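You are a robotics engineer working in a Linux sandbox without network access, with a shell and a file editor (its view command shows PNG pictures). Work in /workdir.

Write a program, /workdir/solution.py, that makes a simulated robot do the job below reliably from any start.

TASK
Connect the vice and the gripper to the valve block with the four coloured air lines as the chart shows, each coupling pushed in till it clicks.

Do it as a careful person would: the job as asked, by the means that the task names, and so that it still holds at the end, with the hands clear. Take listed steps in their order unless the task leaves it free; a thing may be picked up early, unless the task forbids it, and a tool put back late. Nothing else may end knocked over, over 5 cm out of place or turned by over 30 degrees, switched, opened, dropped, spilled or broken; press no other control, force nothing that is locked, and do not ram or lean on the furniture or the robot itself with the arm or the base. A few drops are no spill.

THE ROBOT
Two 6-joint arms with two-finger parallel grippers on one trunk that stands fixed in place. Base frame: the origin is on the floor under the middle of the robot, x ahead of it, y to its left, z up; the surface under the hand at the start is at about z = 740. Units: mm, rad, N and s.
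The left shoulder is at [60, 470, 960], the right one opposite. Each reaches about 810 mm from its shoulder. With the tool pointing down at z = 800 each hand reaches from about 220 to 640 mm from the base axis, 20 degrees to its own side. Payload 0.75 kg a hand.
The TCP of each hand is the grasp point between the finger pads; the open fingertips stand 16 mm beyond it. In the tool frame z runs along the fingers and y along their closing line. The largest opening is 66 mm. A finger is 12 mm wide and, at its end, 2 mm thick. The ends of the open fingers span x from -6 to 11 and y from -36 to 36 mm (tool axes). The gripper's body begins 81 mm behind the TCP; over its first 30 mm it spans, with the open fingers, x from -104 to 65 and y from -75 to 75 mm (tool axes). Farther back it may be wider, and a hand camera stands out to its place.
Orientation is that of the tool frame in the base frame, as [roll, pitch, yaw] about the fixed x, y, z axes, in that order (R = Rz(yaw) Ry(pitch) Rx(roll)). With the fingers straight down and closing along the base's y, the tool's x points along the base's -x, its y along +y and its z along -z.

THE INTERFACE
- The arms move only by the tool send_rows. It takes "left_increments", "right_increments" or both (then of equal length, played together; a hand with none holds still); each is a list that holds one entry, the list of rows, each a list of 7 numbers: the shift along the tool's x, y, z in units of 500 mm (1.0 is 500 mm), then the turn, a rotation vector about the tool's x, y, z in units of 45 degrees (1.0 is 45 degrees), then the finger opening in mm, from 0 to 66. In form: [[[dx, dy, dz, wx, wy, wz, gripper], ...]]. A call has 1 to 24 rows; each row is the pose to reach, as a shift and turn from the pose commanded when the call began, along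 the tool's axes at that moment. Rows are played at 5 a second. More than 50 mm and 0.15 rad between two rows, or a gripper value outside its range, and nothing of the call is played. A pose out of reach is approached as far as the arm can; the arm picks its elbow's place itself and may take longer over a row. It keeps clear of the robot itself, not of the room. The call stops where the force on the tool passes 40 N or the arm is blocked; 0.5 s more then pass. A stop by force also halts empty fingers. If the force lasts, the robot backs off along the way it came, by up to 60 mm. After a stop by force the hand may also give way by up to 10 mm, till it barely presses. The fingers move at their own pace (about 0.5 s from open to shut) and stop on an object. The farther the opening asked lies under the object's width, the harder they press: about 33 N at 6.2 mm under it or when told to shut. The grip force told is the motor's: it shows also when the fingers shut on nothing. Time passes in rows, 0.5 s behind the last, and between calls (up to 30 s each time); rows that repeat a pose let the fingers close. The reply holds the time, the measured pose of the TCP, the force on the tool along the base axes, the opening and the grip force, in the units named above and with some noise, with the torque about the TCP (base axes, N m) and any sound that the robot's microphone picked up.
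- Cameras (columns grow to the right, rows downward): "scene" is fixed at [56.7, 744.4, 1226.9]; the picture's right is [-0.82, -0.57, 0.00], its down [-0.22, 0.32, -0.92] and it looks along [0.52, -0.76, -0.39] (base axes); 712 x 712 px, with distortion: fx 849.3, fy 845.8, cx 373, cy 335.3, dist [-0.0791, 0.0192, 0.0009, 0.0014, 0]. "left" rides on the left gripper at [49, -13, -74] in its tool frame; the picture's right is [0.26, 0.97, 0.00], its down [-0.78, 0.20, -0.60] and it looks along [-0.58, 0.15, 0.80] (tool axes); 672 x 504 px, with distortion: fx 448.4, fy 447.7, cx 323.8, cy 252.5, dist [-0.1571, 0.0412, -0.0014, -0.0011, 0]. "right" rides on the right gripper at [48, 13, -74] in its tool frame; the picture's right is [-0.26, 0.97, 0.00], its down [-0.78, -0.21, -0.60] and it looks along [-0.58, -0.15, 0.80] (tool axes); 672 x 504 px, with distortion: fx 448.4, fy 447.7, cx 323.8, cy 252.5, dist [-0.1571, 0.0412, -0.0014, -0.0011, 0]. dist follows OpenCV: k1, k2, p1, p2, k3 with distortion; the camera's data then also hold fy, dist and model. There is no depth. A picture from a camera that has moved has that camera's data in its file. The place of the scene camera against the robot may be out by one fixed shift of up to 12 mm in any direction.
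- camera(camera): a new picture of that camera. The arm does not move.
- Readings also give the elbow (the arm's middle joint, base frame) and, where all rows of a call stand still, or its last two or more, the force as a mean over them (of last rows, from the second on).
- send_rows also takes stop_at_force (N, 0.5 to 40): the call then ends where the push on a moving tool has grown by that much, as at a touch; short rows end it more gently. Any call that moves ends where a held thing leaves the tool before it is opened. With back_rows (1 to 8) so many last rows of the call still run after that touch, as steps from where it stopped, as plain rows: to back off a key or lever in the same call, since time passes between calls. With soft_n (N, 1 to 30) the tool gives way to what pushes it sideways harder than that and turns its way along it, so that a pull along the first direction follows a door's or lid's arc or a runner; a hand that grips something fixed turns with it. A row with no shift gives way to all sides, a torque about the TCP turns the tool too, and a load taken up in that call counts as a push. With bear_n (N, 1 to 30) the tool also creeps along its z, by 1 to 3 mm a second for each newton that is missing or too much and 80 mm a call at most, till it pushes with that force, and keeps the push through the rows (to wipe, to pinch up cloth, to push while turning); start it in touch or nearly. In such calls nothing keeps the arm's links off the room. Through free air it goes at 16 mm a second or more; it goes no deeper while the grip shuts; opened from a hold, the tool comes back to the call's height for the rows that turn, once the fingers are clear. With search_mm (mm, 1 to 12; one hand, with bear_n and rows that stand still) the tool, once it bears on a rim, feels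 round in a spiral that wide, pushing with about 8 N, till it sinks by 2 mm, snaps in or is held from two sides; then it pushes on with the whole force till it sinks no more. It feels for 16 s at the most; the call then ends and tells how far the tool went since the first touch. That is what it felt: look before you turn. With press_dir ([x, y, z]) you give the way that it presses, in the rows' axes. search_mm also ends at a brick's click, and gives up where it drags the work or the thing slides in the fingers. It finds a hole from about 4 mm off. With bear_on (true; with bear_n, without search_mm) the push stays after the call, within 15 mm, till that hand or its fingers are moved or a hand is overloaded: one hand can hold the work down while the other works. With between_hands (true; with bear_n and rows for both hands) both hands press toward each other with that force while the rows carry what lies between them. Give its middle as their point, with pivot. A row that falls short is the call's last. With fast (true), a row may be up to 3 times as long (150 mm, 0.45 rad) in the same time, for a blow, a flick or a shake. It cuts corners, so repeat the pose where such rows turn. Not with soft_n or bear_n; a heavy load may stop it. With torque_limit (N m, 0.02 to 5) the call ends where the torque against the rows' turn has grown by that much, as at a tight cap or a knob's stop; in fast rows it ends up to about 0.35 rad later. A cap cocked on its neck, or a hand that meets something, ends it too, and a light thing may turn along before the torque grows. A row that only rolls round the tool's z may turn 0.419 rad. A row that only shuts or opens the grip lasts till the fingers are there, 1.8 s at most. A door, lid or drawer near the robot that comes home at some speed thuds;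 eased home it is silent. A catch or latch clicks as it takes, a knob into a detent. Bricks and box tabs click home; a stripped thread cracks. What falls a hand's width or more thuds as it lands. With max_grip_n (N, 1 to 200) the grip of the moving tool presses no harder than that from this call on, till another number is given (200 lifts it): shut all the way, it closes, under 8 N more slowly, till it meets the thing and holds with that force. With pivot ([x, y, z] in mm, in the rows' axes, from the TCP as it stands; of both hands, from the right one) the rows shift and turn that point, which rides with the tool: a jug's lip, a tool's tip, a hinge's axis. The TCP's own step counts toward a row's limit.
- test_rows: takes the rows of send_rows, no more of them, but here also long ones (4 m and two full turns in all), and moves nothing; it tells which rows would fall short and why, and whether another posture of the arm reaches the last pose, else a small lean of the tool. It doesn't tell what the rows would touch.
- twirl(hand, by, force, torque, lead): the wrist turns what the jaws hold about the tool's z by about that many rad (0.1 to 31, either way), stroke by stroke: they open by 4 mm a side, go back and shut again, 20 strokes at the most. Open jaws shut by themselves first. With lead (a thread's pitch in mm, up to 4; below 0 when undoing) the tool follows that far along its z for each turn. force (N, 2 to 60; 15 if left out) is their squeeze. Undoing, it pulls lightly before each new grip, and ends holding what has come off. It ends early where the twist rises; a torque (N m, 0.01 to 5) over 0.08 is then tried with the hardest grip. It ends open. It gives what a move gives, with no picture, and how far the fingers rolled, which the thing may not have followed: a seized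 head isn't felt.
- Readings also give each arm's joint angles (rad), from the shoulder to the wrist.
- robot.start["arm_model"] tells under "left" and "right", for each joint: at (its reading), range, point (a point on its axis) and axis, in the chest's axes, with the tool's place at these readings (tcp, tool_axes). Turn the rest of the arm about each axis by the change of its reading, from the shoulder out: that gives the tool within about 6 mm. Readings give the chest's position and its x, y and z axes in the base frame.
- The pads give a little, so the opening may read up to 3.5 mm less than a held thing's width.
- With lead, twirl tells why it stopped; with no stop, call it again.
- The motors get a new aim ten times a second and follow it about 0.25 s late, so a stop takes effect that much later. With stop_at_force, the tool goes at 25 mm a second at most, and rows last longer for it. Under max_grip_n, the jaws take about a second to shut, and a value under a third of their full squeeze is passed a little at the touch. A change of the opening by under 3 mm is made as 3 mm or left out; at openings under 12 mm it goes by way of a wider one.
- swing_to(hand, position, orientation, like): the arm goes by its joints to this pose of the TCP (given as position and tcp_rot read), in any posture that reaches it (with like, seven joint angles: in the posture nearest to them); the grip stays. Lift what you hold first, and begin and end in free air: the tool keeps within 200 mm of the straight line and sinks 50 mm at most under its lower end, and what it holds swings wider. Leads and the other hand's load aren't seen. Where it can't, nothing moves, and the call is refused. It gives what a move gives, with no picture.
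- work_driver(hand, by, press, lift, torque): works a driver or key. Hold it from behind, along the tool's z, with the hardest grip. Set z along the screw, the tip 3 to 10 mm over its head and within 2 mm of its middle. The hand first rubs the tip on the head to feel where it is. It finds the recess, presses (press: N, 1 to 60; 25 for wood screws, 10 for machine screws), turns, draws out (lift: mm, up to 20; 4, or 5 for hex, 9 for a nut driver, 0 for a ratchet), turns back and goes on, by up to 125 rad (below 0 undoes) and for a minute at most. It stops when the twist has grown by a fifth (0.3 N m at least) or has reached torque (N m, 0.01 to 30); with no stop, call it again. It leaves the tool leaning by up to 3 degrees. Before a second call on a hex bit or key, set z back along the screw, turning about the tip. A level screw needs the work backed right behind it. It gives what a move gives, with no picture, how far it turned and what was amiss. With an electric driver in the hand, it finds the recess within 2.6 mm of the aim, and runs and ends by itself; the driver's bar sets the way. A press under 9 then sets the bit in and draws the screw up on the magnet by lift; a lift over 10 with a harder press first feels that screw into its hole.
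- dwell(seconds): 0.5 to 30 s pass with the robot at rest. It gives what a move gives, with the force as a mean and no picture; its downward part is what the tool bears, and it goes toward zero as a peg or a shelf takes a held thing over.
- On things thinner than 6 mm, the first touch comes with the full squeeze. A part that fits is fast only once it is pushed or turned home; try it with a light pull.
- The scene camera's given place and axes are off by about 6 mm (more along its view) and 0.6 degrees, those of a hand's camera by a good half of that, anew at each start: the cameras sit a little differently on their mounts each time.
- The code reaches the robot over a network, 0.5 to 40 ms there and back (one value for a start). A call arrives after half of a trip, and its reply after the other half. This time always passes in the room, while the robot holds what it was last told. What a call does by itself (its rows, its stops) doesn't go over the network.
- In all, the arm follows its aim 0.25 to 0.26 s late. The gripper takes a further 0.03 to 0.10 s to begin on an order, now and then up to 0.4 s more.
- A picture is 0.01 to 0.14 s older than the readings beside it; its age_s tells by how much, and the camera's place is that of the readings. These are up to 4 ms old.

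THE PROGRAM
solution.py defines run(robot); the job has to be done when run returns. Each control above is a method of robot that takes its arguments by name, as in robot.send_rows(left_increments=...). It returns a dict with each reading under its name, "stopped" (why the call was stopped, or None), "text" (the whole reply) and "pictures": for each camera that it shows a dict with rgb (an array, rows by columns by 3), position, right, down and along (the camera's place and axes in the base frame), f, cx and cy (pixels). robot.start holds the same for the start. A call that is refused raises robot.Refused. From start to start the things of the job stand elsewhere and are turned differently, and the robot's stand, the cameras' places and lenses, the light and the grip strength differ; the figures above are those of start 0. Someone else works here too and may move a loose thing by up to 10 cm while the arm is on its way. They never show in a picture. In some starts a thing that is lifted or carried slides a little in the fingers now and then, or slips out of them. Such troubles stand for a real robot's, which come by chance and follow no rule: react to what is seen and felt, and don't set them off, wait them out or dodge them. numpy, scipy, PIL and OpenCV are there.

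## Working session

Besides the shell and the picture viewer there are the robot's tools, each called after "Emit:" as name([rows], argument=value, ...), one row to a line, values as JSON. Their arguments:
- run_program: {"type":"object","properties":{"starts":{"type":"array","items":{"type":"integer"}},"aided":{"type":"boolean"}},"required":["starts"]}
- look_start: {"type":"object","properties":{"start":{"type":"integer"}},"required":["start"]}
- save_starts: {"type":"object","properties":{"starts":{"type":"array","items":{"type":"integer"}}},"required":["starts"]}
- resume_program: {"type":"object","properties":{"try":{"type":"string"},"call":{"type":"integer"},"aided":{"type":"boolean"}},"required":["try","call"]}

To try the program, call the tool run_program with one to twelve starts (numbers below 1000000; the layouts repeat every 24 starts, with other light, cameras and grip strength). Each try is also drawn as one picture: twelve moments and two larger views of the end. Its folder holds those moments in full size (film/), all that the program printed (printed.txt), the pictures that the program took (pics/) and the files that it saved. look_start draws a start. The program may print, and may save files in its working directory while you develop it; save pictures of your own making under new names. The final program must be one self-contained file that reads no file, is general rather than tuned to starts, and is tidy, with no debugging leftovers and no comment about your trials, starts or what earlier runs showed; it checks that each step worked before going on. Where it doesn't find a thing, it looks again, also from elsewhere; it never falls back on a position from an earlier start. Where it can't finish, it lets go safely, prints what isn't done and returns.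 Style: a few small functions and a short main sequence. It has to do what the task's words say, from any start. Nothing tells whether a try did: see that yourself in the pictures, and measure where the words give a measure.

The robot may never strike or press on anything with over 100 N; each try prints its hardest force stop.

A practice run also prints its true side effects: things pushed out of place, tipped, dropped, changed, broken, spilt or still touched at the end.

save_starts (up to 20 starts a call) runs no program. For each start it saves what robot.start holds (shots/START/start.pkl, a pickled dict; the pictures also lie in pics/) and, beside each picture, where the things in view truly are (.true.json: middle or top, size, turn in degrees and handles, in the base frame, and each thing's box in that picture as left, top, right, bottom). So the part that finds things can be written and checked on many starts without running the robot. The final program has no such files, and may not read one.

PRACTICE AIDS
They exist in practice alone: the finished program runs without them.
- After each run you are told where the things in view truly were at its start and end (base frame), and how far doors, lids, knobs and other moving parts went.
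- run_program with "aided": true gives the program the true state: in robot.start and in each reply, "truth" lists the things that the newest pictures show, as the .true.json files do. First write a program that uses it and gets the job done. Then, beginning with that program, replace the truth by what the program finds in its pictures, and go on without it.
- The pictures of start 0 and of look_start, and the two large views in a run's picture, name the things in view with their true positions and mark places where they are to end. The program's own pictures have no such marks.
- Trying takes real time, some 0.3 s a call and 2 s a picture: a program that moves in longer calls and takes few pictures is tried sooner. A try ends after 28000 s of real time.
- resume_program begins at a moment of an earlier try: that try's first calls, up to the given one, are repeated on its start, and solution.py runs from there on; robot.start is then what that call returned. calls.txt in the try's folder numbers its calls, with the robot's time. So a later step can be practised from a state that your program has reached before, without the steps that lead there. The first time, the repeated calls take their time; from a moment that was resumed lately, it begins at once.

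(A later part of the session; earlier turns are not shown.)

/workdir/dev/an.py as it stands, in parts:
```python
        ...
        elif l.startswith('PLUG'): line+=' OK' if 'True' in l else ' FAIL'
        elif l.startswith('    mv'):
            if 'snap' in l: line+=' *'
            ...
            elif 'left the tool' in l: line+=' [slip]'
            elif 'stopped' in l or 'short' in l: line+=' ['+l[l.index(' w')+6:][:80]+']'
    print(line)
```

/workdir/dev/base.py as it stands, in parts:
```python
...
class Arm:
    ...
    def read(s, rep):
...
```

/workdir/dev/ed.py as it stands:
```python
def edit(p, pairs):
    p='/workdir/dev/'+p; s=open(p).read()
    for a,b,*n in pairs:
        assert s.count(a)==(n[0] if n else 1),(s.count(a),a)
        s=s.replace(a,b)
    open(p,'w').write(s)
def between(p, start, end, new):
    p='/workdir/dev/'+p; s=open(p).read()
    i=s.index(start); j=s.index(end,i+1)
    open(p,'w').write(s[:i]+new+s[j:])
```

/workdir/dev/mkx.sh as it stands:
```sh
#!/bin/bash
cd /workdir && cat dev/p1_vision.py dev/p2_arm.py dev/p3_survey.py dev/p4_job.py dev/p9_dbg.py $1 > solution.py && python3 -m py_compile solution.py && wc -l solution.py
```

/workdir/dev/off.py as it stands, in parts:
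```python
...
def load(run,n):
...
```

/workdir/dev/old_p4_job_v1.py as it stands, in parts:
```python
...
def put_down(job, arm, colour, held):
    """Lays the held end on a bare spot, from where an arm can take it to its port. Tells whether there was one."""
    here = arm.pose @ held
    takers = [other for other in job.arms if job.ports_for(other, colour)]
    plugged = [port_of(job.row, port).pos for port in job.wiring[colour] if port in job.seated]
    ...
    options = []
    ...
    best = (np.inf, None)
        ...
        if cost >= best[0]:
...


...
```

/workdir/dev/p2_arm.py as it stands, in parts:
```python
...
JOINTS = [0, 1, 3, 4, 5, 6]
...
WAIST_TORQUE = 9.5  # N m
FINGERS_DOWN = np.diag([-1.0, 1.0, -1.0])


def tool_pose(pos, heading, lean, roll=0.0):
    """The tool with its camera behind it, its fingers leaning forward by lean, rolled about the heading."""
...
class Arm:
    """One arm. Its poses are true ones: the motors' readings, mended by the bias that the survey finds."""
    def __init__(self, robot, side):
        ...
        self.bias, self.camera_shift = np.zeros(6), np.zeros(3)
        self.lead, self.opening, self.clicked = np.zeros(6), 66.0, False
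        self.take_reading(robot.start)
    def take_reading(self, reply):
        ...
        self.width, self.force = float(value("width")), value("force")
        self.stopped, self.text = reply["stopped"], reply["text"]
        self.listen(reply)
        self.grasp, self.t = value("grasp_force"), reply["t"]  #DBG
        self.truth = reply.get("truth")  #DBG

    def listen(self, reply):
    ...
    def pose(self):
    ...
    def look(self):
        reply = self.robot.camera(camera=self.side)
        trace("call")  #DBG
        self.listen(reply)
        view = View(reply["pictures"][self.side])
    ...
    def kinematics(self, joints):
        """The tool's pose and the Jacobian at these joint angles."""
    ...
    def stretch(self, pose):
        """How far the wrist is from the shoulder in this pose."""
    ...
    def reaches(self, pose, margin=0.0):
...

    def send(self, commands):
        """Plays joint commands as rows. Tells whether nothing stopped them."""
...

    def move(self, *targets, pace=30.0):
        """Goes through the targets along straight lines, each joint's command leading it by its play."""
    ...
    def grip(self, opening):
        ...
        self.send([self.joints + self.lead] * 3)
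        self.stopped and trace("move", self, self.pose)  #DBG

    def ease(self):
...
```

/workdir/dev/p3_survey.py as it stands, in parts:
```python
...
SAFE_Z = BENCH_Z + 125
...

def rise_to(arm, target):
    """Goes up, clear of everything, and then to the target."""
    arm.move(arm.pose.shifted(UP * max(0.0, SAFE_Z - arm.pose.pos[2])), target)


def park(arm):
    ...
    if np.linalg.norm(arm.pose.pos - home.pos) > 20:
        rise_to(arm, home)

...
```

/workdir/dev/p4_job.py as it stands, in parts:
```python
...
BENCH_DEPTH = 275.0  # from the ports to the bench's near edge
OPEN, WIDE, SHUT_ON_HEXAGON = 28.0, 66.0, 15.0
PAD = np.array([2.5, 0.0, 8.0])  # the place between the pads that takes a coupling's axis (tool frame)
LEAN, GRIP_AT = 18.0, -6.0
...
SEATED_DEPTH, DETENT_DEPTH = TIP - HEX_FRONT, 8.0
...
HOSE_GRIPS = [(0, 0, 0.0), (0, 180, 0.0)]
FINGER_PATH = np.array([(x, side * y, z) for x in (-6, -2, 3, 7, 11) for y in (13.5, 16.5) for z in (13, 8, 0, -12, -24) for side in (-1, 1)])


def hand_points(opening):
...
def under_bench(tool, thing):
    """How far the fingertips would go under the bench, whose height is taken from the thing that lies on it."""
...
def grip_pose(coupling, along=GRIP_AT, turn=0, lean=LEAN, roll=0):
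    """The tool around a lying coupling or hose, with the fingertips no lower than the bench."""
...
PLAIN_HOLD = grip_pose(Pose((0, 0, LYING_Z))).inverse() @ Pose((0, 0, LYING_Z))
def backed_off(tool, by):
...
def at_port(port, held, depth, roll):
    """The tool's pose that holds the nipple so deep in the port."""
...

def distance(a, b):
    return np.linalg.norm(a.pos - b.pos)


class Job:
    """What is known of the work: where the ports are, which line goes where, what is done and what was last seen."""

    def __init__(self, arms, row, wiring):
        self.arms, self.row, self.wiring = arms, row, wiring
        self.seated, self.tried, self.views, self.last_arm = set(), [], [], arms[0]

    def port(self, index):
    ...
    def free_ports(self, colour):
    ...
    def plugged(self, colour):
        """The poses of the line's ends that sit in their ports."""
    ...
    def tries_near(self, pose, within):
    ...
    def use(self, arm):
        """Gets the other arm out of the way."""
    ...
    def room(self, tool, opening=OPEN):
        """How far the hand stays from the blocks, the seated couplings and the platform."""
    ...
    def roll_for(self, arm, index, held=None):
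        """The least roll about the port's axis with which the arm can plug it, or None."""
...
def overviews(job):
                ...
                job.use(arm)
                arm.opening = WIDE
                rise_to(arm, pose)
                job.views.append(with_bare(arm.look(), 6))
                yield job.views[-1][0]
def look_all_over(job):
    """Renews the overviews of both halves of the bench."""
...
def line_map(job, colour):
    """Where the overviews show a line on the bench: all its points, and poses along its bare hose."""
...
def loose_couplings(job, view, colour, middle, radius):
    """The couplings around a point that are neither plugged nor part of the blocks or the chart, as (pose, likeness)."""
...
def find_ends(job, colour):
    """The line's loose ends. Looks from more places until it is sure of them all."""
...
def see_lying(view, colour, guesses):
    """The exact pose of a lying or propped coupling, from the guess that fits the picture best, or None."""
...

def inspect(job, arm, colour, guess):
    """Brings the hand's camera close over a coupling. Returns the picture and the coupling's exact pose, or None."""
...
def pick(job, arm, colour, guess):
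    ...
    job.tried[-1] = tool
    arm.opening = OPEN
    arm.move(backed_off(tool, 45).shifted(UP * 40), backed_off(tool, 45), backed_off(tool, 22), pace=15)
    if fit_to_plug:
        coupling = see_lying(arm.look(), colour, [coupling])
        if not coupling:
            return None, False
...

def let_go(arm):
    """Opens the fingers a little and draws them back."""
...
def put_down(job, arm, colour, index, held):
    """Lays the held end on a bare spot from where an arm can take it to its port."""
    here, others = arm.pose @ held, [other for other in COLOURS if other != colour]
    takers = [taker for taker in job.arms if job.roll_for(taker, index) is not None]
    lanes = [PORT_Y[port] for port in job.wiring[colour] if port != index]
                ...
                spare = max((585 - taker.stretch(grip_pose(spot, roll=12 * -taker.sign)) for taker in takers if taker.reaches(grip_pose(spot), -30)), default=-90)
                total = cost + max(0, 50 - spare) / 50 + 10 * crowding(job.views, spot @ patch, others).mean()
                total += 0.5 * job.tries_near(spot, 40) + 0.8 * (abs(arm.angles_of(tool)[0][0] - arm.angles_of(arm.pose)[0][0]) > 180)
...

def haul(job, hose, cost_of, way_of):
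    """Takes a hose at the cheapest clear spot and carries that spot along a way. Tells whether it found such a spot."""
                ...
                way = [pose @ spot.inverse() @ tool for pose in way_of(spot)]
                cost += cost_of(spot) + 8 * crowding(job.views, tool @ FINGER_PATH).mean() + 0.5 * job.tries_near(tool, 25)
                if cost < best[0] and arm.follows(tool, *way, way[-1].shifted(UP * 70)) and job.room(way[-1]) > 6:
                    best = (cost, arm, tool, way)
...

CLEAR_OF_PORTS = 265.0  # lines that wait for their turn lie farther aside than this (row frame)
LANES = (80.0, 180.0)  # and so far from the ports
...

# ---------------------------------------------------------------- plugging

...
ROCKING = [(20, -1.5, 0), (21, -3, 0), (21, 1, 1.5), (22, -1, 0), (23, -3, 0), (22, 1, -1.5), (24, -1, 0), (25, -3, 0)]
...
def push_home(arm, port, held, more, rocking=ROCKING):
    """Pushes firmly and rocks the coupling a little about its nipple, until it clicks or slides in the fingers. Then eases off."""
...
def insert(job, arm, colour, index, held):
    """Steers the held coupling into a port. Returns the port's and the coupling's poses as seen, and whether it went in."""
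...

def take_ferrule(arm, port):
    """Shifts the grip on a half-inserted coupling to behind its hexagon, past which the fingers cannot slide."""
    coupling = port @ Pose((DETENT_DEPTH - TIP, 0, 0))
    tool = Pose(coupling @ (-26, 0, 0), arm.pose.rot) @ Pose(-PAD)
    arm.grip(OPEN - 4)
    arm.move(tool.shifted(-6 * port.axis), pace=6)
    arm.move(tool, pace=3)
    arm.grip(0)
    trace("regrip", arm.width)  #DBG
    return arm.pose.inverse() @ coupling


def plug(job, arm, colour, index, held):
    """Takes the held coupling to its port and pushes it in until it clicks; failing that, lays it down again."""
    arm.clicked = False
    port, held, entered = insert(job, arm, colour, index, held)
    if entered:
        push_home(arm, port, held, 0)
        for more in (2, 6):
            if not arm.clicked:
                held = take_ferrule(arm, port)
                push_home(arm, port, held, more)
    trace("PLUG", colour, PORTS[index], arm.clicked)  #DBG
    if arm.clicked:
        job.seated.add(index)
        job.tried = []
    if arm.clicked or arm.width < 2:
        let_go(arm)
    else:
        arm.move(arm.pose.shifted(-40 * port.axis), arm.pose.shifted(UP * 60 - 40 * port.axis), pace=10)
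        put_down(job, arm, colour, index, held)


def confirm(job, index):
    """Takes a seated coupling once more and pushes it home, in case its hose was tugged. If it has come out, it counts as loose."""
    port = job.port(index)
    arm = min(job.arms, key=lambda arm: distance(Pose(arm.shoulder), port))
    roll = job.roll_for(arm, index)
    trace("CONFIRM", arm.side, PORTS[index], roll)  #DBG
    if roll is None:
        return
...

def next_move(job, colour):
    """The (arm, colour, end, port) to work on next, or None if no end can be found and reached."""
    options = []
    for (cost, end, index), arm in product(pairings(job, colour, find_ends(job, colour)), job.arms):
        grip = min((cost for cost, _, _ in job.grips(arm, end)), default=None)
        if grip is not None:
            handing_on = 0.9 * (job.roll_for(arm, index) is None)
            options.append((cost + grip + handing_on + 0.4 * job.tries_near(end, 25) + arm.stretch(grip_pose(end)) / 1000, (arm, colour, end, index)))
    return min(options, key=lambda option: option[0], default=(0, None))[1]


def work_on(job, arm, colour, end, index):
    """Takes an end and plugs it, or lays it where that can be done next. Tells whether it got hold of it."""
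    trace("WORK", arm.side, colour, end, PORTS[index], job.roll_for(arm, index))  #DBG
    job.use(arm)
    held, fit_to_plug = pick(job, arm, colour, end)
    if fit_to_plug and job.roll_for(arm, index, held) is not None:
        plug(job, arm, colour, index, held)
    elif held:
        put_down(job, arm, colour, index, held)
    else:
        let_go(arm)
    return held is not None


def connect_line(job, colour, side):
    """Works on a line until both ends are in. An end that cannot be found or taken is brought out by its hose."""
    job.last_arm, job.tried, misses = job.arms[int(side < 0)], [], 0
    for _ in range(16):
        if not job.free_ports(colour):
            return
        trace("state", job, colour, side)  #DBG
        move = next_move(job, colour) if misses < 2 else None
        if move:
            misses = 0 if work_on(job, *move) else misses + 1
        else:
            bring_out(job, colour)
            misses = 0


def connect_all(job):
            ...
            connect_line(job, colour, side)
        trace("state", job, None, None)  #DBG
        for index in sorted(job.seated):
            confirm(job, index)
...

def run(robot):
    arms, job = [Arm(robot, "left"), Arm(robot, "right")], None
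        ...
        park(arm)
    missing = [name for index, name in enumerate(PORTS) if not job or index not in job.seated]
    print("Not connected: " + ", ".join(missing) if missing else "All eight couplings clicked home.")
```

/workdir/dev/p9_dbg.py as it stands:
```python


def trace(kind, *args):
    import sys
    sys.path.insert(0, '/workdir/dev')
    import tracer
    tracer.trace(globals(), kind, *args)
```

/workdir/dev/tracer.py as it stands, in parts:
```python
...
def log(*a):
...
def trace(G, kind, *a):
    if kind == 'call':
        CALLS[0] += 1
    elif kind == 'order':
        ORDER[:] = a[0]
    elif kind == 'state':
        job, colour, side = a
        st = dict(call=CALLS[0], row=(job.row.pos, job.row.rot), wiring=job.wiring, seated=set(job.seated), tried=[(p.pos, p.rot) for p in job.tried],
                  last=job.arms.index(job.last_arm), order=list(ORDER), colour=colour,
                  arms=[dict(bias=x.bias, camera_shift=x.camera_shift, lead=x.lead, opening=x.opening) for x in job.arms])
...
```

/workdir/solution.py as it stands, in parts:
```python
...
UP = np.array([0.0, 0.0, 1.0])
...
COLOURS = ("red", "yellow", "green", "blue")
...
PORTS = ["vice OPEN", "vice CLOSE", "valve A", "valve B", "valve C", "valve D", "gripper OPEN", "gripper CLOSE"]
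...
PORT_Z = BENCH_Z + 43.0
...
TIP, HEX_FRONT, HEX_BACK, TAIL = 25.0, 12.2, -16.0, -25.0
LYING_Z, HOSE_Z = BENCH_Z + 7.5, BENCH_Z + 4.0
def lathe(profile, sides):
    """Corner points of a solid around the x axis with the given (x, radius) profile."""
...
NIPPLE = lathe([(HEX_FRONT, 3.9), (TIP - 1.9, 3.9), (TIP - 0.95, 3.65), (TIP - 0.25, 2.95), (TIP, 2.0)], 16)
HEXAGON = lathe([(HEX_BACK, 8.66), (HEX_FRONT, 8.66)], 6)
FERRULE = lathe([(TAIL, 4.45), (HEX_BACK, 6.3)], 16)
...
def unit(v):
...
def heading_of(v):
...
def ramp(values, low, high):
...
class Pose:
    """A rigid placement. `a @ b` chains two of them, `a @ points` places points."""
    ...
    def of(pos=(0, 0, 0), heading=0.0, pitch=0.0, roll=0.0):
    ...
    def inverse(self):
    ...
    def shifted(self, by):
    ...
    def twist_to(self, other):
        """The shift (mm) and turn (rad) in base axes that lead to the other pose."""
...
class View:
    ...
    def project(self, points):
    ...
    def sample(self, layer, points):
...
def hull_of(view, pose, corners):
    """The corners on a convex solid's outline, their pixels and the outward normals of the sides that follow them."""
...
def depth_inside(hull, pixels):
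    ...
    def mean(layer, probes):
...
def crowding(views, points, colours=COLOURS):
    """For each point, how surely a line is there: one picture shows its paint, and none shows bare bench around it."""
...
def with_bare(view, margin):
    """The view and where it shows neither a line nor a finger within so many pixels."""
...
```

View /workdir/v/a.png

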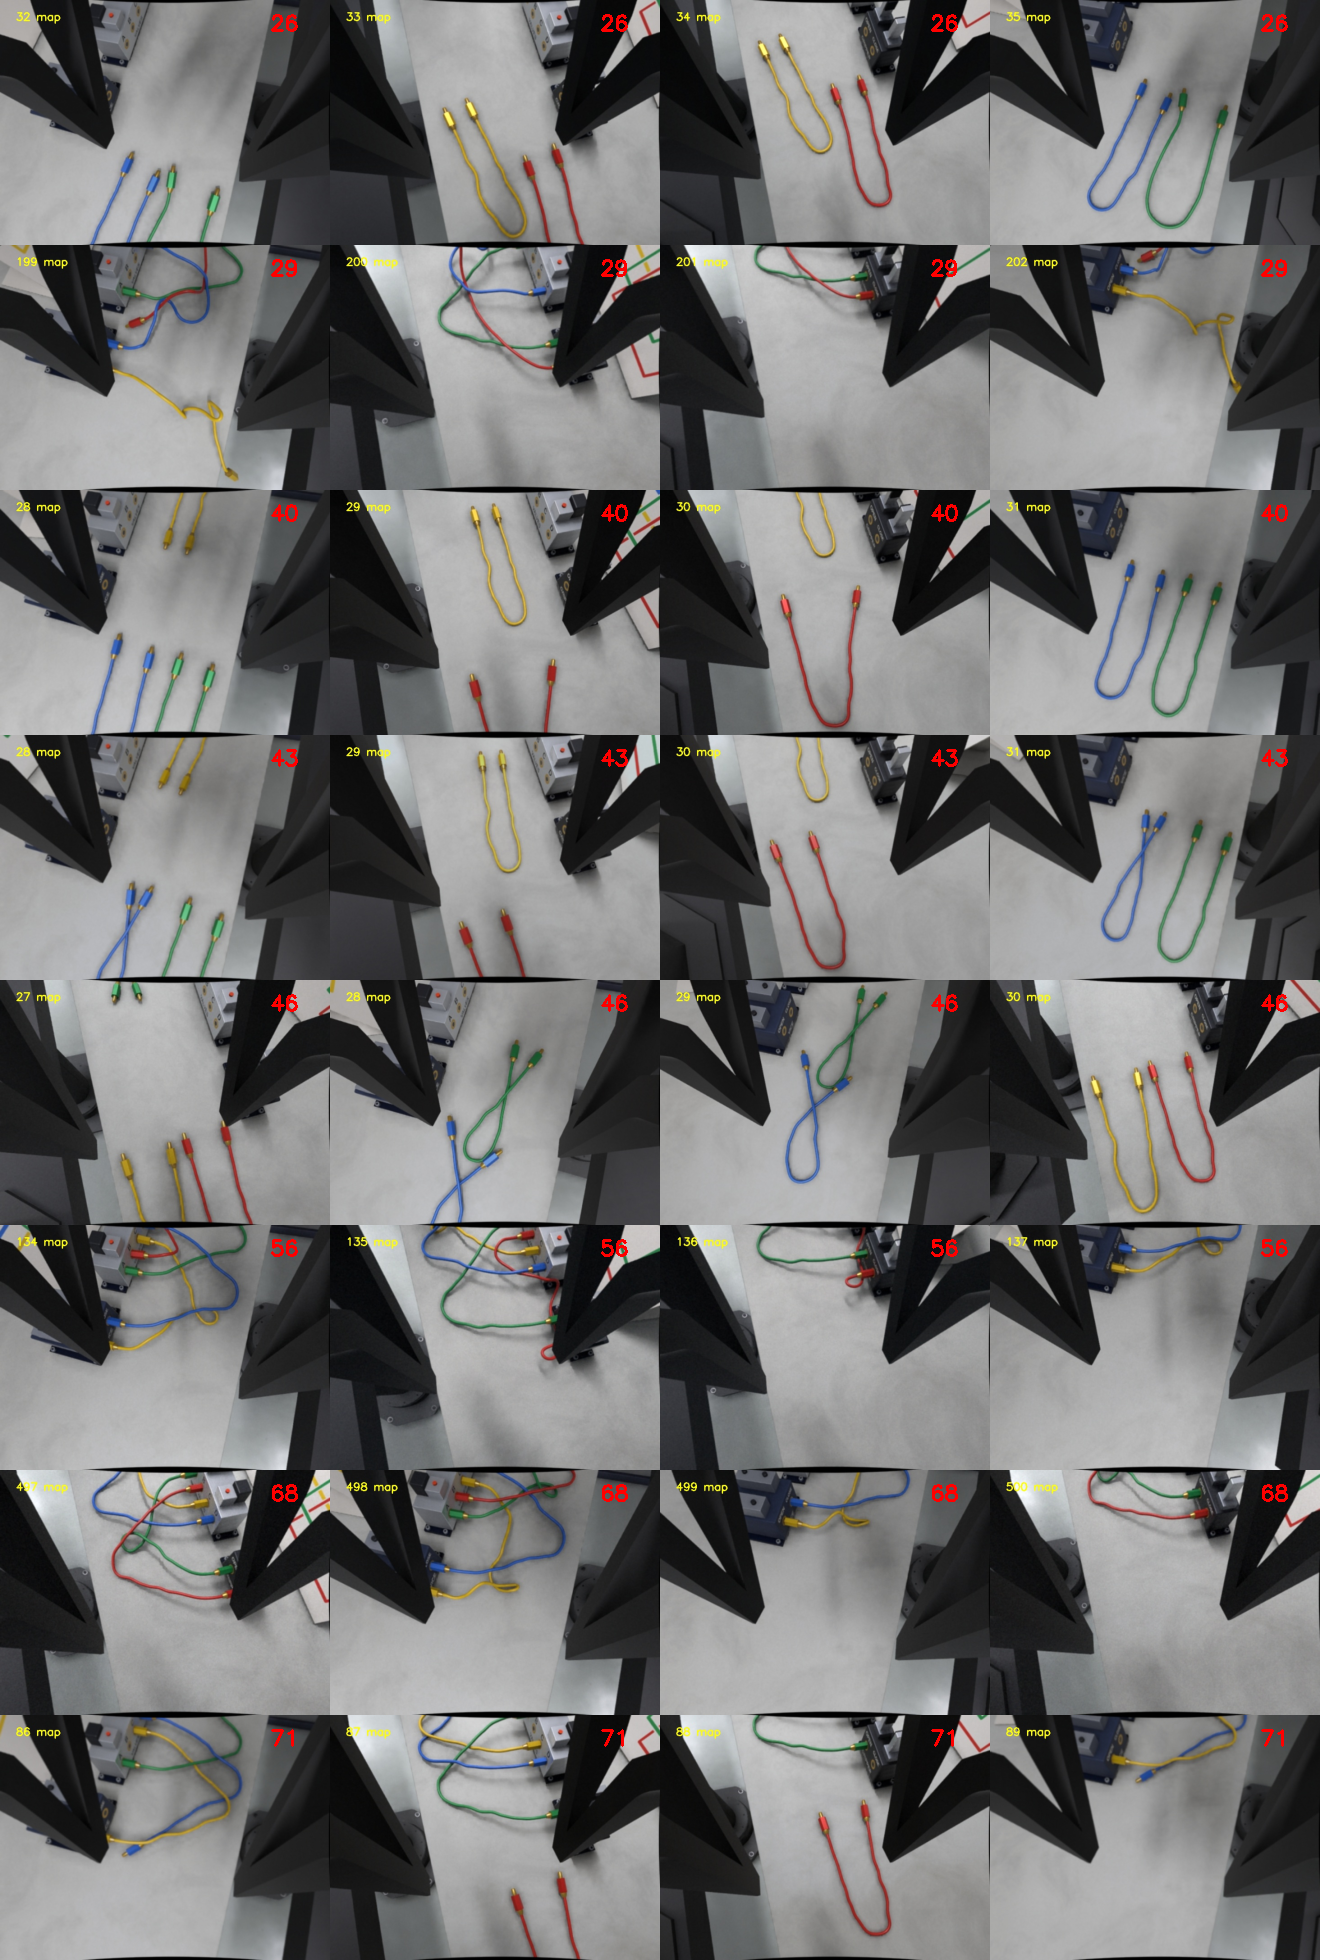

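View /workdir/start0/pics/000_scene.png

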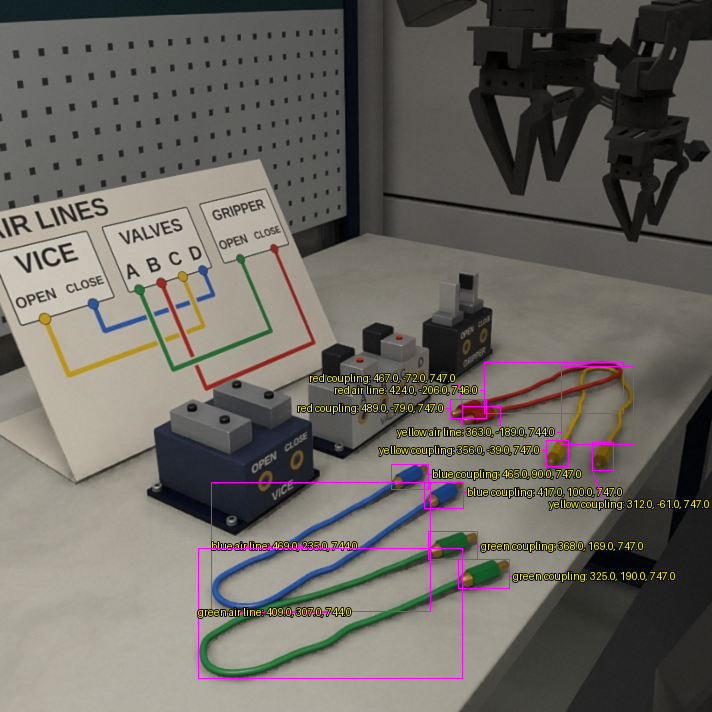

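```bash
cd /workdir && mkdir -p dev/bak31 && cp dev/p[1-4]*.py dev/bak31/ && python3 - <<'E'
import sys; sys.path.insert(0,'/workdir/dev')
from ed import *
# ---- arm
between('p2_arm.py','    def send(self, commands):','    def move(self','''    def steps(self, start, end):
        """Joint angles that lead from start to end in steps short enough for rows."""
        step = self.kinematics(start)[0].twist_to(self.kinematics(end)[0])
        if np.linalg.norm(step[:3]) < 45 and np.linalg.norm(step[3:]) < 0.135:
            return [end]
        return self.steps(start, (start + end) / 2) + self.steps((start + end) / 2, end)

    def send(self, commands):
        """Plays joint commands as rows. Tells whether nothing stopped them."""
        low, high = np.array(self.model["range"])[JOINTS].T
        way = [self.joints + self.lead]
        for command in np.clip(commands, low + 0.03, high - 0.03):
            way += self.steps(way[-1], command)
        for part in np.array_split(way[1:], 1 + (len(way) - 2) // 24):
            origin = self.kinematics(self.joints + self.lead)[0].inverse()
            steps = [origin @ self.kinematics(command)[0] for command in part]
            rows = [[*step.pos / 500, *Rotation.from_matrix(step.rot).as_rotvec() / (np.pi / 4), self.opening] for step in steps]
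            reply = self.robot.send_rows(**{f"{self.side}_increments": [np.array(rows).tolist()]})
            self.take_reading(reply)
            trace("call", reply)  #DBG
            if reply["stopped"] or "out of reach" in reply["text"]:
                self.lead = np.zeros(6)
                return False
            self.lead = part[-1] - self.joints
        return True

''')
edit('p2_arm.py',[('''        self.stopped, self.text = reply["stopped"], reply["text"]
        self.listen(reply)
''','''        self.listen(reply)
        self.text = reply["text"]  #DBG
'''),('''        trace("call")  #DBG
        self.listen''','''        trace("call", reply)  #DBG
        self.listen'''),
('''        self.stopped and trace("move", self, self.pose)  #DBG
''','')])
edit('tracer.py',[('''        CALLS[0] += 1
''','''        CALLS[0] += 1
        ex = [l for l in a[0]['text'].split('\\n') if 'heard' in l or 'stopped in' in l or 'out of reach' in l]
        if ex: log('EV', CALLS[0], *ex)
'''),('''*extra)''',''')'''),
('''order=list(ORDER), colour=colour,''','''order=list(ORDER), colour=colour, sides=job.sides, lanes=job.lanes, unheard=set(job.unheard),'''),
('job, colour, side = a','job, colour = a')])
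edit('an.py',[("elif l.startswith('    mv'):","elif l.startswith('BRING'): line+=' B'\n        elif l.startswith('FAST'): line+=' fast'\n        elif l.startswith(('    mv','EV')):"),
("elif 'stopped' in l or 'short' in l: line+=' ['+l[l.index(' w')+6:][:80]+']'","elif 'stopped' in l or 'short' in l: line+=' ['+l[-120:]+']'")])
edit('p3_survey.py',[('''def rise_to(arm, target):
    """Goes up, clear of everything, and then to the target."""
    arm.move(arm.pose.shifted(UP * max(0.0, SAFE_Z - arm.pose.pos[2])), target)
''','''def rise_to(arm, target, opening):
    """Goes up, clear of everything, and then to the target, where the fingers have this opening."""
    if arm.pose.pos[2] < SAFE_Z - 10:
        arm.move(arm.pose.shifted(UP * (SAFE_Z - arm.pose.pos[2])))
    arm.opening = opening
    return arm.move(target)
'''),('rise_to(arm, home)','rise_to(arm, home, WIDE)')])
edit('p2_arm.py',[('''FINGERS_DOWN = np.diag([-1.0, 1.0, -1.0])
''','''FINGERS_DOWN = np.diag([-1.0, 1.0, -1.0])
OPEN, WIDE, SHUT_ON_HEXAGON = 28.0, 66.0, 15.0
'''),('np.zeros(6), 66.0, False','np.zeros(6), WIDE, False')])
# ---- job
P='p4_job.py'
edit(P,[('OPEN, WIDE, SHUT_ON_HEXAGON = 28.0, 66.0, 15.0\n',''),
('''for z in (13, 8, 0, -12, -24) for side in (-1, 1)])
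''','''for z in (13, 8, 0, -12, -24) for side in (-1, 1)])
JAWS = np.array(list(product((-8, 2, 12), (-9, -4.5, 0, 4.5, 9), (0, -8, -16, -24, -32))), float)
'''),
('''        self.seated, self.tried, self.views, self.last_arm = set(), [], [], arms[0]
''','''        self.seated, self.unheard = set(), set()  # the ports that hold a coupling, and those of them that gave no click
        self.sides, self.lanes = {}, {}  # where each line waits for its turn
        self.tried, self.views, self.last_arm = [], [], arms[0]
'''),
('''                arm.opening = WIDE
                rise_to(arm, pose)
''','''                rise_to(arm, pose, WIDE)
'''),
('''def distance(a, b):
    return np.linalg.norm(a.pos - b.pos)
''','''def distance(a, b):
    return np.linalg.norm(a.pos - b.pos)


def other_than(colour):
    return [other for other in COLOURS if other != colour]
''')])
between(P,'def inspect(job','def let_go','''def viewpoint(job, arm, guess):
    """The tool's pose from which the hand's camera looks closely at a lying coupling, or None if the arm cannot work there."""
    grips = job.grips(arm, guess)
    if not grips:
        return None
    heading = min(grips, key=lambda grip: grip[0])[1].heading + 180
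    tools = (tool_pose(Pose.of(guess.pos, heading) @ (-back, 0, up), heading, lean, roll)
             for up, roll, (back, lean) in product((95, 120, 150), (0, -15, 15), ((45, 8), (20, -5), (0, -15), (60, 20))))
    return next((tool for tool in tools if arm.reaches(tool) and job.room(tool, WIDE) > 10), None)


def inspect(job, arm, colour, guess):
    """Brings the hand's camera close over a coupling. Returns the picture and the coupling's exact pose, or None."""
    tool = viewpoint(job, arm, guess)
    if not arm.move(tool.shifted(UP * 30), tool):
        return None, None
    view = arm.look()
    found = [seen for lift in (0, 15, 30) for seen in loose_couplings(job, view, colour, guess.pos + UP * lift, 60)]
    found.sort(key=lambda seen: np.linalg.norm((seen[0].pos - guess.pos)[:2]) / 150 - seen[1])
    return view, see_lying(view, colour, [pose for pose, _ in found[:2]] + [guess])


def best_grip(job, arm, colour, view, coupling):
    """The grip on an end that best keeps the fingers off the hoses and other lines out of the jaws, as (cost, tool, fit to plug)."""
    views, own = job.views + [with_bare(view, 1)], hull_of(view, coupling, np.vstack([NIPPLE, HEXAGON, FERRULE]))
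    options = []
    for cost, tool, fit_to_plug in job.grips(arm, coupling):
        caught = crowding(views, tool @ JAWS, other_than(colour)) * (depth_inside(own, view.project(tool @ JAWS)) < -5)
        on_hexagon = HEX_BACK < (coupling.inverse() @ (tool @ PAD))[0] < HEX_FRONT
        options.append((cost + 8 * crowding(views, tool @ FINGER_PATH).mean() + (4 if on_hexagon else 12) * caught.mean(), tool, fit_to_plug))
    return min(options, key=lambda option: option[0], default=(np.inf, None, False))


def close_on(arm, tool):
    """Goes down to a grip, or until the fingertips touch, and shuts the fingers. Tells whether they hold something of a line's size."""
    touch = min(arm.force[2] + 4, 9)
    for gap in (10, 4, 1):
        if not arm.move(backed_off(tool, gap), pace=6):
            return False
        if arm.force[2] > touch:
            arm.move(backed_off(arm.pose, 0.8))
            break
    arm.grip(0)
    trace("gripped", arm.width, arm.grasp, gap)  #DBG
    return 2 < arm.width < 19


def carry(arm, lifting, onward=()):
    """Lifts what the hand holds and takes it on. If it hangs fast, it is put back. Tells whether it arrived."""
    start = arm.pose
    if arm.move(*lifting, pace=15) and arm.force[2] > -12 and (not onward or arm.move(*onward, pace=15)):
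        return arm.width > 2
    trace("FAST", arm.force, arm.width)  #DBG
    if arm.width > 2:
        arm.move(*lifting[::-1], start.shifted(UP * 4), pace=15)
    return False


def pick(job, arm, colour, guess):
    """Takes hold of a line's end and lifts it. Returns the coupling's pose in the tool frame and whether that is fit to plug."""
    view, coupling = inspect(job, arm, colour, guess)
    cost, tool, fit_to_plug = best_grip(job, arm, colour, view, coupling) if coupling else (np.inf, None, False)
    trace("grip", cost, fit_to_plug, tool and tool.inverse() @ coupling)  #DBG
    if cost > 2.5 + 0.3 * job.tries_near(guess, 25):
        job.tried.append(guess)
        return None, False
    job.tried.append(tool)
    held, arm.opening = tool.inverse() @ coupling, OPEN
    arm.move(backed_off(tool, 45).shifted(UP * 40), backed_off(tool, 45), backed_off(tool, 22), pace=15)
    if fit_to_plug:
        coupling = see_lying(arm.look(), colour, [coupling])
        if not coupling:
            return None, False
        tool = coupling @ held.inverse()
        tool = tool.shifted(UP * under_bench(tool, coupling))
    if not close_on(arm, tool):
        return None, False
    held = arm.pose.inverse() @ coupling
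    fit_to_plug &= 12 < arm.width < 17
    lifted = carry(arm, [backed_off(arm.pose, 25), backed_off(arm.pose, 25).shifted(UP * 65)])
    return (held, fit_to_plug) if lifted else (None, False)


''')
edit(P,[('''    here, others = arm.pose @ held, [other for other in COLOURS if other != colour]
''','''    here = arm.pose @ held
'''),('crowding(job.views, spot @ patch, others)','crowding(job.views, spot @ patch, other_than(colour))'),
('def haul(job, hose, cost_of, way_of):','def haul(job, colour, hose, cost_of, way_of):'),
('''                cost += cost_of(spot) + 8 * crowding(job.views, tool @ FINGER_PATH).mean() + 0.5 * job.tries_near(tool, 25)
''','''                cost += cost_of(spot) + 0.5 * job.tries_near(tool, 25)
                cost += 8 * crowding(job.views, tool @ FINGER_PATH).mean() + 12 * crowding(job.views, tool @ JAWS, other_than(colour)).mean()
'''),
('''    arm.opening = OPEN
    rise_to(arm, backed_off(tool, 45).shifted(UP * 70))
    if arm.move(backed_off(tool, 45), backed_off(tool, 22), pace=15) and close_on(arm, tool):
        arm.move(*way, pace=15)
''','''    rise_to(arm, backed_off(tool, 45).shifted(UP * 70), OPEN)
    if arm.move(backed_off(tool, 45), backed_off(tool, 22), pace=15) and close_on(arm, tool):
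        carry(arm, way[:1], way[1:])
''')])
between(P,'CLEAR_OF_PORTS = 265.0','# ---------------------------------------------------------------- plugging','''CLEAR_OF_PORTS = 240.0  # lines that wait for their turn lie farther aside than this (row frame)
LANES = (80.0, 180.0)  # and best so far from the ports
LANDINGS = list(product((45, 80, 130, 180), (290, 340)))  # where their ends may be laid: back, aside
HALF_LINE = 270.0
TILT = 40.0  # how far the hand rolls along with a line that swings down


def ends_of(job, points, side):
    """The middle of those points of a line that lie farthest from its side of the bench, which is where its ends are."""
    asides = side * (job.row.inverse() @ points)[:, 1]
    return points[asides < asides.min() + 50].mean(0)


def plan(job):
    """Notes where each line is to wait. Returns the lines' order: first the one that has to go farthest across the bench."""
    look_all_over(job)
    backs = {}
    for colour in COLOURS:
        points = line_map(job, colour)[0]
        points = points if len(points) else job.row @ [(-BENCH_DEPTH, 1, 0)]
        job.sides[colour] = np.sign((job.row.inverse() @ points)[:, 1].mean())
        backs[colour] = -(job.row.inverse() @ ends_of(job, points, job.sides[colour]))[0]
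    for colour, side in job.sides.items():
        job.lanes[colour] = LANES[any(job.sides[other] == side and backs[other] < backs[colour] for other in COLOURS)]
    return sorted(COLOURS, key=lambda colour: min(job.sides[colour] * job.port(index).pos[1] for index in job.wiring[colour]))


def landing(job, colour, taken):
    """The place (back, aside) for a line's ends that is near its lane and leaves it clear of the taken points."""
    backs, asides, _ = (job.row.inverse() @ taken * (-1, job.sides[colour], 0)).T

    def cost(place):
        covered = (np.abs(backs - place[0]) < 62) & (asides > place[1] - 45)
        return covered.sum() / 40 + abs(place[0] - job.lanes[colour]) / 100 + place[1] / 60
    return min(LANDINGS, key=cost)


def pull_aside(job, colour, staying):
    """Moves a line by its bend until it lies clear of the other lines and of the stretch before the ports. Tells whether it had to.

    A line that crosses another loose one may be caught in it, so it is peeled off the bench and carried hanging."""
    (points, hose), side = line_map(job, colour), job.sides[colour]
    if not hose:
        return False
    others = {other: line_map(job, other)[0] for other in other_than(colour)}
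    outline = cv2.convexHull(points[:, :2].astype(np.float32))
    crossing = [other for other in others if sum(cv2.pointPolygonTest(outline, point[:2], True) > 10 for point in others[other]) > 10]
    if not crossing and (side * (job.row.inverse() @ points)[:, 1]).min() > CLEAR_OF_PORTS:
        return False
    back, aside = landing(job, colour, np.vstack([others[other] for other in staying]))
    ends = ends_of(job, points, side)
    bend = min(max(np.linalg.norm(spot.pos - ends) for spot in hose), HALF_LINE)
    trace("ASIDE", colour, crossing, back, aside, bend)  #DBG

    def in_lane(spot, share, height):
        place = job.row @ (-back, side * min(aside + share * np.linalg.norm(spot.pos - ends), 610), HOSE_Z + height - PORT_Z)
        return Pose.of(place, spot.heading + 90 * side - heading_of(spot.pos - ends))

    def dragging(spot):
        return [spot.shifted(UP * 25), in_lane(spot, 1, 25), in_lane(spot, 1, 10)]

    def hanging(spot):
        way = [spot.shifted((ends - spot.pos) * share + UP * height) for share, height in ((0.05, 100), (0.2, 220), (0.33, 320))]
        way += [in_lane(spot, share, height) for share, height in ((0.1, 320), (0.1, 270), (0.45, 210), (0.75, 130), (1, 35), (1.1, 10))]
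        return [Pose(pose.pos, Pose.of(roll=side * TILT * ramp(pose.pos[2] - HOSE_Z, 10, 250)).rot @ pose.rot) for pose in way]

    ways = [hanging, dragging] if crossing and not any(job.plugged(other) for other in crossing) else [dragging]
    return any(haul(job, colour, hose, lambda spot: abs(bend - np.linalg.norm(spot.pos - ends)) / 40, way) for way in ways)


def make_room(job, waiting):
    """Pulls the waiting lines aside, so that each can later be laid over the finished ones."""
    for _ in range(3):
        staying, moved = [colour for colour in COLOURS if colour not in waiting], False
        for colour in sorted(waiting, key=job.lanes.get):
            if len(job.views) < 4:
                look_all_over(job)
            if pull_aside(job, colour, staying):
                moved, job.views = True, []
            staying.append(colour)
        if not moved:
            break


def lengths_from(start, points, gap_cost):
    """How far each of a line's points is from the start, along the line. A gap counts up to gap_cost times more."""
    hops = cdist(points, points)
    return dijkstra(hops * (1 + np.minimum((hops / 25) ** 4, gap_cost)), indices=cdist([start], points).argmin())


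def bring_out(job, colour, end=None):
    """Takes a hose near its loose end and drags that to a clear place, for an end that is hemmed in, hidden or over the edge."""
    look_all_over(job)
    points, hose = line_map(job, colour)
    if not hose:
        return
    anchor, points = next(iter(job.plugged(colour)), job.row).pos, points[::3]
    end = end.pos if end else points[lengths_from(anchor, points, np.inf).argmax()]
    rests = lengths_from(end, points, 2)

    def cost_of(place):
        trail = np.linspace(place, (place + end) / 2, 12)[:, None] + lathe([(0, 0), (0, 20)], 6)[:, [1, 2, 0]]
        cost = abs(np.linalg.norm(place - end) - 220) / 200 - 0.4 * unit(end - place) @ job.row.axis
        return cost + 8 * crowding(job.views, trail, other_than(colour)).mean() + 0.5 * job.tries_near(Pose(place), 60)

    def rest(spot):
        return rests[cdist([spot.pos], points).argmin()]

    def way_to(place):
        def way_of(spot):
            goal = Pose.of(place, spot.heading + heading_of(end - place) - heading_of(end - spot.pos))
            return [spot.shifted(UP * 110), goal.shifted(UP * 110), goal.shifted(UP * 10)]
        return way_of
    places = [job.row @ (-back, y, HOSE_Z - PORT_Z) for back, y in product((100, 150, 200), range(-450, 451, 50))]
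    places = sorted((place for place in places if 150 < np.linalg.norm(place - anchor) < 400), key=cost_of)
    hose = [spot for spot in hose if rest(spot) > 35]
    trace("BRING", end, places[0])  #DBG
    for place in places[:12]:
        if haul(job, colour, hose, lambda spot: abs(rest(spot) - 70) / 100, way_to(place)):
            job.tried.append(Pose(place))
            return


''')
between(P,'def take_ferrule','def next_move','''def take_ferrule(arm, port):
    """Shifts the grip on a half-inserted coupling to behind its hexagon, past which the fingers cannot slide."""
    coupling = port @ Pose((DETENT_DEPTH - TIP, 0, 0))
    for along in (-24, -20, -16):
        tool = Pose(coupling @ (along, 0, 0), arm.pose.rot) @ Pose(-PAD)
        arm.grip(OPEN - 4)
        arm.move(tool.shifted(-6 * port.axis), pace=6)
        arm.move(tool, pace=3)
        arm.grip(0)
        trace("regrip", arm.width)  #DBG
        if arm.width > 7:
            break
    return arm.pose.inverse() @ coupling


def drive_home(arm, port, held):
    """Pushes a half-inserted coupling until it clicks, with a new grip and more force each time."""
    push_home(arm, port, held, 0)
    for more in (2, 4, 6):
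        if not arm.clicked and arm.width > 2:
            push_home(arm, port, take_ferrule(arm, port), more)


def plug(job, arm, colour, index, held):
    """Takes the held coupling to its port and pushes it in until it clicks. If it does not go in, it is laid down again."""
    arm.clicked = False
    port, held, entered = insert(job, arm, colour, index, held)
    if entered:
        drive_home(arm, port, held)
        let_go(arm)
        job.seated.add(index)
    elif arm.width > 2:
        arm.move(arm.pose.shifted(-20 * port.axis), arm.pose.shifted(UP * 60 - 20 * port.axis), pace=10)
        put_down(job, arm, colour, index, held)
    else:
        let_go(arm)
    trace("PLUG", colour, PORTS[index], arm.clicked)  #DBG
    if arm.clicked:
        job.tried = []
    elif entered:
        job.unheard.add(index)
        confirm(job, index)


def confirm(job, index):
    """Takes a coupling in its port once more and pushes it home. If it has come out, it counts as loose."""
    port = job.port(index)
    arm = min(job.arms, key=lambda arm: distance(Pose(arm.shoulder), port))
    roll = job.roll_for(arm, index)
    trace("CONFIRM", arm.side, PORTS[index], roll)  #DBG
    if roll is None:
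        return
    tool = at_port(port, PLAIN_HOLD, DETENT_DEPTH if index in job.unheard else SEATED_DEPTH - 2, roll)
    job.use(arm)
    arm.clicked = False
    rise_to(arm, backed_off(tool, 60), OPEN)
    if arm.move(backed_off(tool, 22), pace=15):
        close_on(arm, tool)
    if arm.width < 10:
        job.seated.remove(index)
    elif arm.width < 19 and index in job.unheard:
        drive_home(arm, port, PLAIN_HOLD)
    elif arm.width < 19:
        push_home(arm, port, PLAIN_HOLD, 0, ROCKING[:4])
    if arm.clicked or index not in job.seated:
        job.unheard.discard(index)
    let_go(arm)


# ---------------------------------------------------------------- the job

def pairings(job, colour, ends):
    """Which end should go to which port, as (cost, end, port), so that the hose keeps its bend and drags the other end least."""
    ports = job.free_ports(colour)
    if len(ports) == 2 and len(ends) == 2 and distance(*ends) > 120:
        ends = sorted(ends, key=lambda end: -end.pos[1])
        return [(distance(job.port(port), other) / 300, end, port) for end, other, port in zip(ends, ends[::-1], ports)]
    found = []
    for end, other in zip(ends, ends[::-1]):
        ways = {port: abs(job.port(port).pos[1] - (end.pos[1] + other.pos[1]) / 2) for port in ports}
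        for port in ports:
            crossed = ((other.inverse() @ end.pos)[1] > 0) != (port == ports[0])
            found.append(((max(ways.values()) - ways[port]) / 100 + 0.8 * crossed, end, port))
    return found


''')
between(P,'def next_move','def run(robot)','''def next_move(job, colour):
    """The (arm, end, port) to work on next, or None if no end can be found and reached."""
    options = []
    for (cost, end, index), arm in product(pairings(job, colour, find_ends(job, colour)), job.arms):
        if viewpoint(job, arm, end):
            cost += min(grip[0] for grip in job.grips(arm, end)) + 0.9 * (job.roll_for(arm, index) is None)
            options.append((cost + 0.4 * job.tries_near(end, 25) + arm.stretch(grip_pose(end)) / 1000, (arm, end, index)))
    return min(options, key=lambda option: option[0], default=(0, None))[1]


def work_on(job, colour, arm, end, index):
    """Takes an end and plugs it, or lays it where that can be done next. Tells whether it got hold of it."""
    trace("WORK", arm.side, colour, end, PORTS[index], job.roll_for(arm, index))  #DBG
    job.use(arm)
    held, fit_to_plug = pick(job, arm, colour, end)
    if fit_to_plug and job.roll_for(arm, index, held) is not None:
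        plug(job, arm, colour, index, held)
    elif held:
        put_down(job, arm, colour, index, held)
    elif arm.opening < WIDE:
        let_go(arm)
    job.views = []
    return held is not None


def connect_line(job, colour):
    """Works on a line until both ends are in. An end that cannot be found or taken is brought out by its hose."""
    job.last_arm, job.tried, misses = job.arms[int(job.sides[colour] < 0)], [], 0
    for _ in range(16):
        if not job.free_ports(colour):
            return
        trace("state", job, colour)  #DBG
        move = next_move(job, colour)
        misses = 0 if move and work_on(job, colour, *move) else misses + 1
        if not move or misses % 2 == 0 < misses:
            bring_out(job, colour, move[1] if move and misses % 4 == 2 else None)


def connect_all(job):
    """Connects line after line, then makes sure of each coupling, and goes round again for any that is missing."""
    order = plan(job)
    trace("order", order)  #DBG
    trace("ORDER", order, job.lanes)  #DBG
    for _ in range(3):
        for turn, colour in enumerate(order):
            if job.free_ports(colour):
                make_room(job, [other for other in order[turn + 1:] if not job.plugged(other)])
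                connect_line(job, colour)
                trace("state", job, None)  #DBG
        for index in sorted(job.seated):
            confirm(job, index)
        if len(job.seated - job.unheard) == len(PORTS):
            break


''')
edit(P,[('trace("state", job, None, None)  #DBG\n            connect_all','trace("state", job, None)  #DBG\n            connect_all'),
('if not job or index not in job.seated]','if not job or index not in job.seated - job.unheard]')])
E
cat > dev/resume.py <<'E'


def run(robot):
    import pickle, sys
    sys.path.insert(0, '/workdir/dev')
    import tracer
    table = eval(open('/workdir/dev/resume.txt').read())
    st = pickle.load(open(table, 'rb'))
    tracer.CALLS[0] = st['call']; tracer.ORDER[:] = st['order']
    arms = [Arm(robot, "left"), Arm(robot, "right")]
    for arm, d in zip(arms, st['arms']): arm.__dict__.update(d)
    job = Job(arms, Pose(*st['row']), st['wiring'])
    job.seated, job.last_arm = st['seated'], arms[st['last']]
    order = st['order']
    if order and isinstance(order[0], tuple):
        job.sides = dict(order); order = [c for c, _ in order]; job.lanes = dict(zip(order, (180, 180, 80, 80)))
    elif order:
        job.sides, job.lanes, job.unheard = st['sides'], st['lanes'], st['unheard']
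    else:
        order = plan(job)
    trace("order", order)
    for turn, colour in enumerate(order * 2):
        if job.free_ports(colour):
            if colour != st['colour']:
                make_room(job, [other for other in order[turn + 1:] if not job.plugged(other)])
            connect_line(job, colour)
    for arm in arms:
        park(arm)
    print('missing', [name for index, name in enumerate(PORTS) if index not in job.seated - job.unheard])
E
echo "'/workdir/runs/031_start71/state/326.pkl'" > dev/resume.txt; dev/mkx.sh dev/resume.py; python3 -m pyflakes solution.py 2>/dev/null | head; grep -n "^    mv" runs/031_start71/log.txt | head -0
python3 - <<'E'
import re,glob,numpy as np
# Fz during close_on approach relative to its entry value
rows=[]
for d in glob.glob('/workdir/runs/031*'):
    L=open(d+'/log.txt').read().split('\n')
    for i,l in enumerate(L):
        if l.startswith('gripped'):
            f=[]
            for k in range(i-1,i-8,-1):
                m=re.search(r' F\[(.*?)\] w(\S+)',L[k])
                if m and L[k].startswith('    mv'): f.append((float(m.group(1).split()[2])))
            rows.append(f[:5][::-1])
import random
random.seed(1)
for r in random.sample(rows,40): print(r)
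E
```

```text
1428 solution.py
[2.1, -3.1, 2.2, 8.9]
[2.8, -0.4, 2.5, 2.1]
[1.2, 2.1, 1.4, 2.8, 1.5]
[4.1, 3.7, 5.5, 22.4, 5.0]
[1.5, 1.8, 2.2, 5.2]
[3.0, 3.0, 5.0, 13.6, 0.3]
[-2.7, 1.8, 1.7, 2.7, 2.8]
[0.5, 1.6, 2.7, 1.5, 2.8]
[3.5, 3.4, 3.2, 11.1, -5.1]
[2.6, 3.6, 4.2, 2.6, 8.3]
[0.3, 3.3, 4.2, 16.4, -5.1]
[-3.3, 1.8, 2.1, 2.5, 2.1]
[-3.1, 1.6, 2.8, 1.9, 3.0]
[0.7, 2.2, 2.9, 4.2, 2.5]
[3.1, 3.5, 3.5, 11.3, -4.0]
[3.3, 6.0, 8.6, 15.4, 4.3]
[-0.1, 3.2, 4.9, 19.7, 0.1]
[3.0, 1.7, 2.8, 5.6]
[2.3, 1.9, 2.8, 5.0]
[-2.8, 0.7, 2.7, 2.3, 1.7]
[0.3, 3.6, 2.8, 9.8, -2.8]
[0.1, 1.3, 2.5, 3.1, 2.2]
[-3.6, -4.8, -4.5, 2.7]
[-0.1, 1.9, 2.6, 2.6, 2.5]
[-3.5, 1.6, 2.6, 2.4, 2.2]
[3.0, 2.1, 2.2, 2.0]
[2.2, 3.2, 3.5, 2.7]
[2.4, 1.5, 3.4, 3.1]
[2.3, 3.9, 7.4, 20.9, -1.5]
[-0.6, 2.5, 2.1, 5.8, 2.0]
[3.9, 3.9, 2.3, 9.0, 1.5]
[-3.3, 1.9, 2.6, 2.3, 0.8]
[0.3, 2.1, 2.0, 1.0, 2.1]
[1.4, 2.0, 2.2, 2.9, 1.6]
[4.6, 3.7, 4.6, 14.5, -5.1]
[0.8, 0.4, 1.1, 2.7, 1.4]
[3.0, 4.0, 4.7, 9.0]
[3.3, 3.4, 4.5, 21.1, -0.5]
[3.2, 3.3, 4.3, 13.3, -4.3]
[2.6, 3.8, 3.8, 19.1, -0.9]
```

```bash
cd /workdir && python3 - <<'E'
import sys; sys.path.insert(0,'/workdir/dev')
from ed import *
edit('p4_job.py',[('''    touch = min(arm.force[2] + 4, 9)
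    for gap in (10, 4, 1):
''','''    for gap, touch in ((10, 9), (4, 9), (1, 6)):
''')])
E
dev/mkx.sh dev/resume.py
```

```text
1427 solution.py
```

Emit:
resume_program(try="031_start71", call=326)

```text
start 71: the program ran to its end; ended at 911 s after 183 calls; force stops 0; side effects: none; picture: runs/036_start71/film.png
truly, at the start (base frame, mm): blue air line middle [496.0, 200.0, 744.0]; blue coupling middle [431.0, 73.0, 747.0], turned 59.0 degrees; blue coupling middle [476.0, 56.0, 747.0], turned 61.0 degrees; yellow air line middle [351.0, -303.0, 745.0]; yellow coupling middle [315.0, -162.0, 747.0], turned 43.0 degrees; yellow coupling middle [347.0, -163.0, 748.0], turned -75.0 degrees; red air line middle [394.0, -236.0, 745.0]; red coupling middle [423.0, -97.0, 747.0], turned -18.0 degrees; red coupling middle [469.0, -111.0, 747.0], turned -7.0 degrees; green air line middle [386.0, 223.0, 744.0]; green coupling middle [332.0, 90.0, 747.0], turned 95.0 degrees; green coupling middle [379.0, 79.0, 747.0], turned 64.0 degrees
truly, at the end (base frame, mm): blue air line middle [403.0, 52.0, 765.0]; blue coupling middle [533.0, -60.0, 782.0], turned -98.0 degrees; blue coupling middle [533.0, 176.0, 782.0], turned 91.0 degrees; yellow air line middle [404.0, 103.0, 763.0]; yellow coupling middle [533.0, 224.0, 782.0], turned 2.0 degrees; yellow coupling middle [533.0, -20.0, 782.0], turned 87.0 degrees; red air line middle [405.0, -101.0, 766.0]; red coupling middle [533.0, 20.0, 782.0], turned -89.0 degrees; red coupling middle [533.0, -224.0, 782.0], turned 89.0 degrees; green air line middle [410.0, -79.0, 767.0]; green coupling middle [530.0, -176.0, 781.0], turned -107.0 degrees; green coupling middle [533.0, 59.0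, 782.0], turned -90.0 degrees
missing []
```

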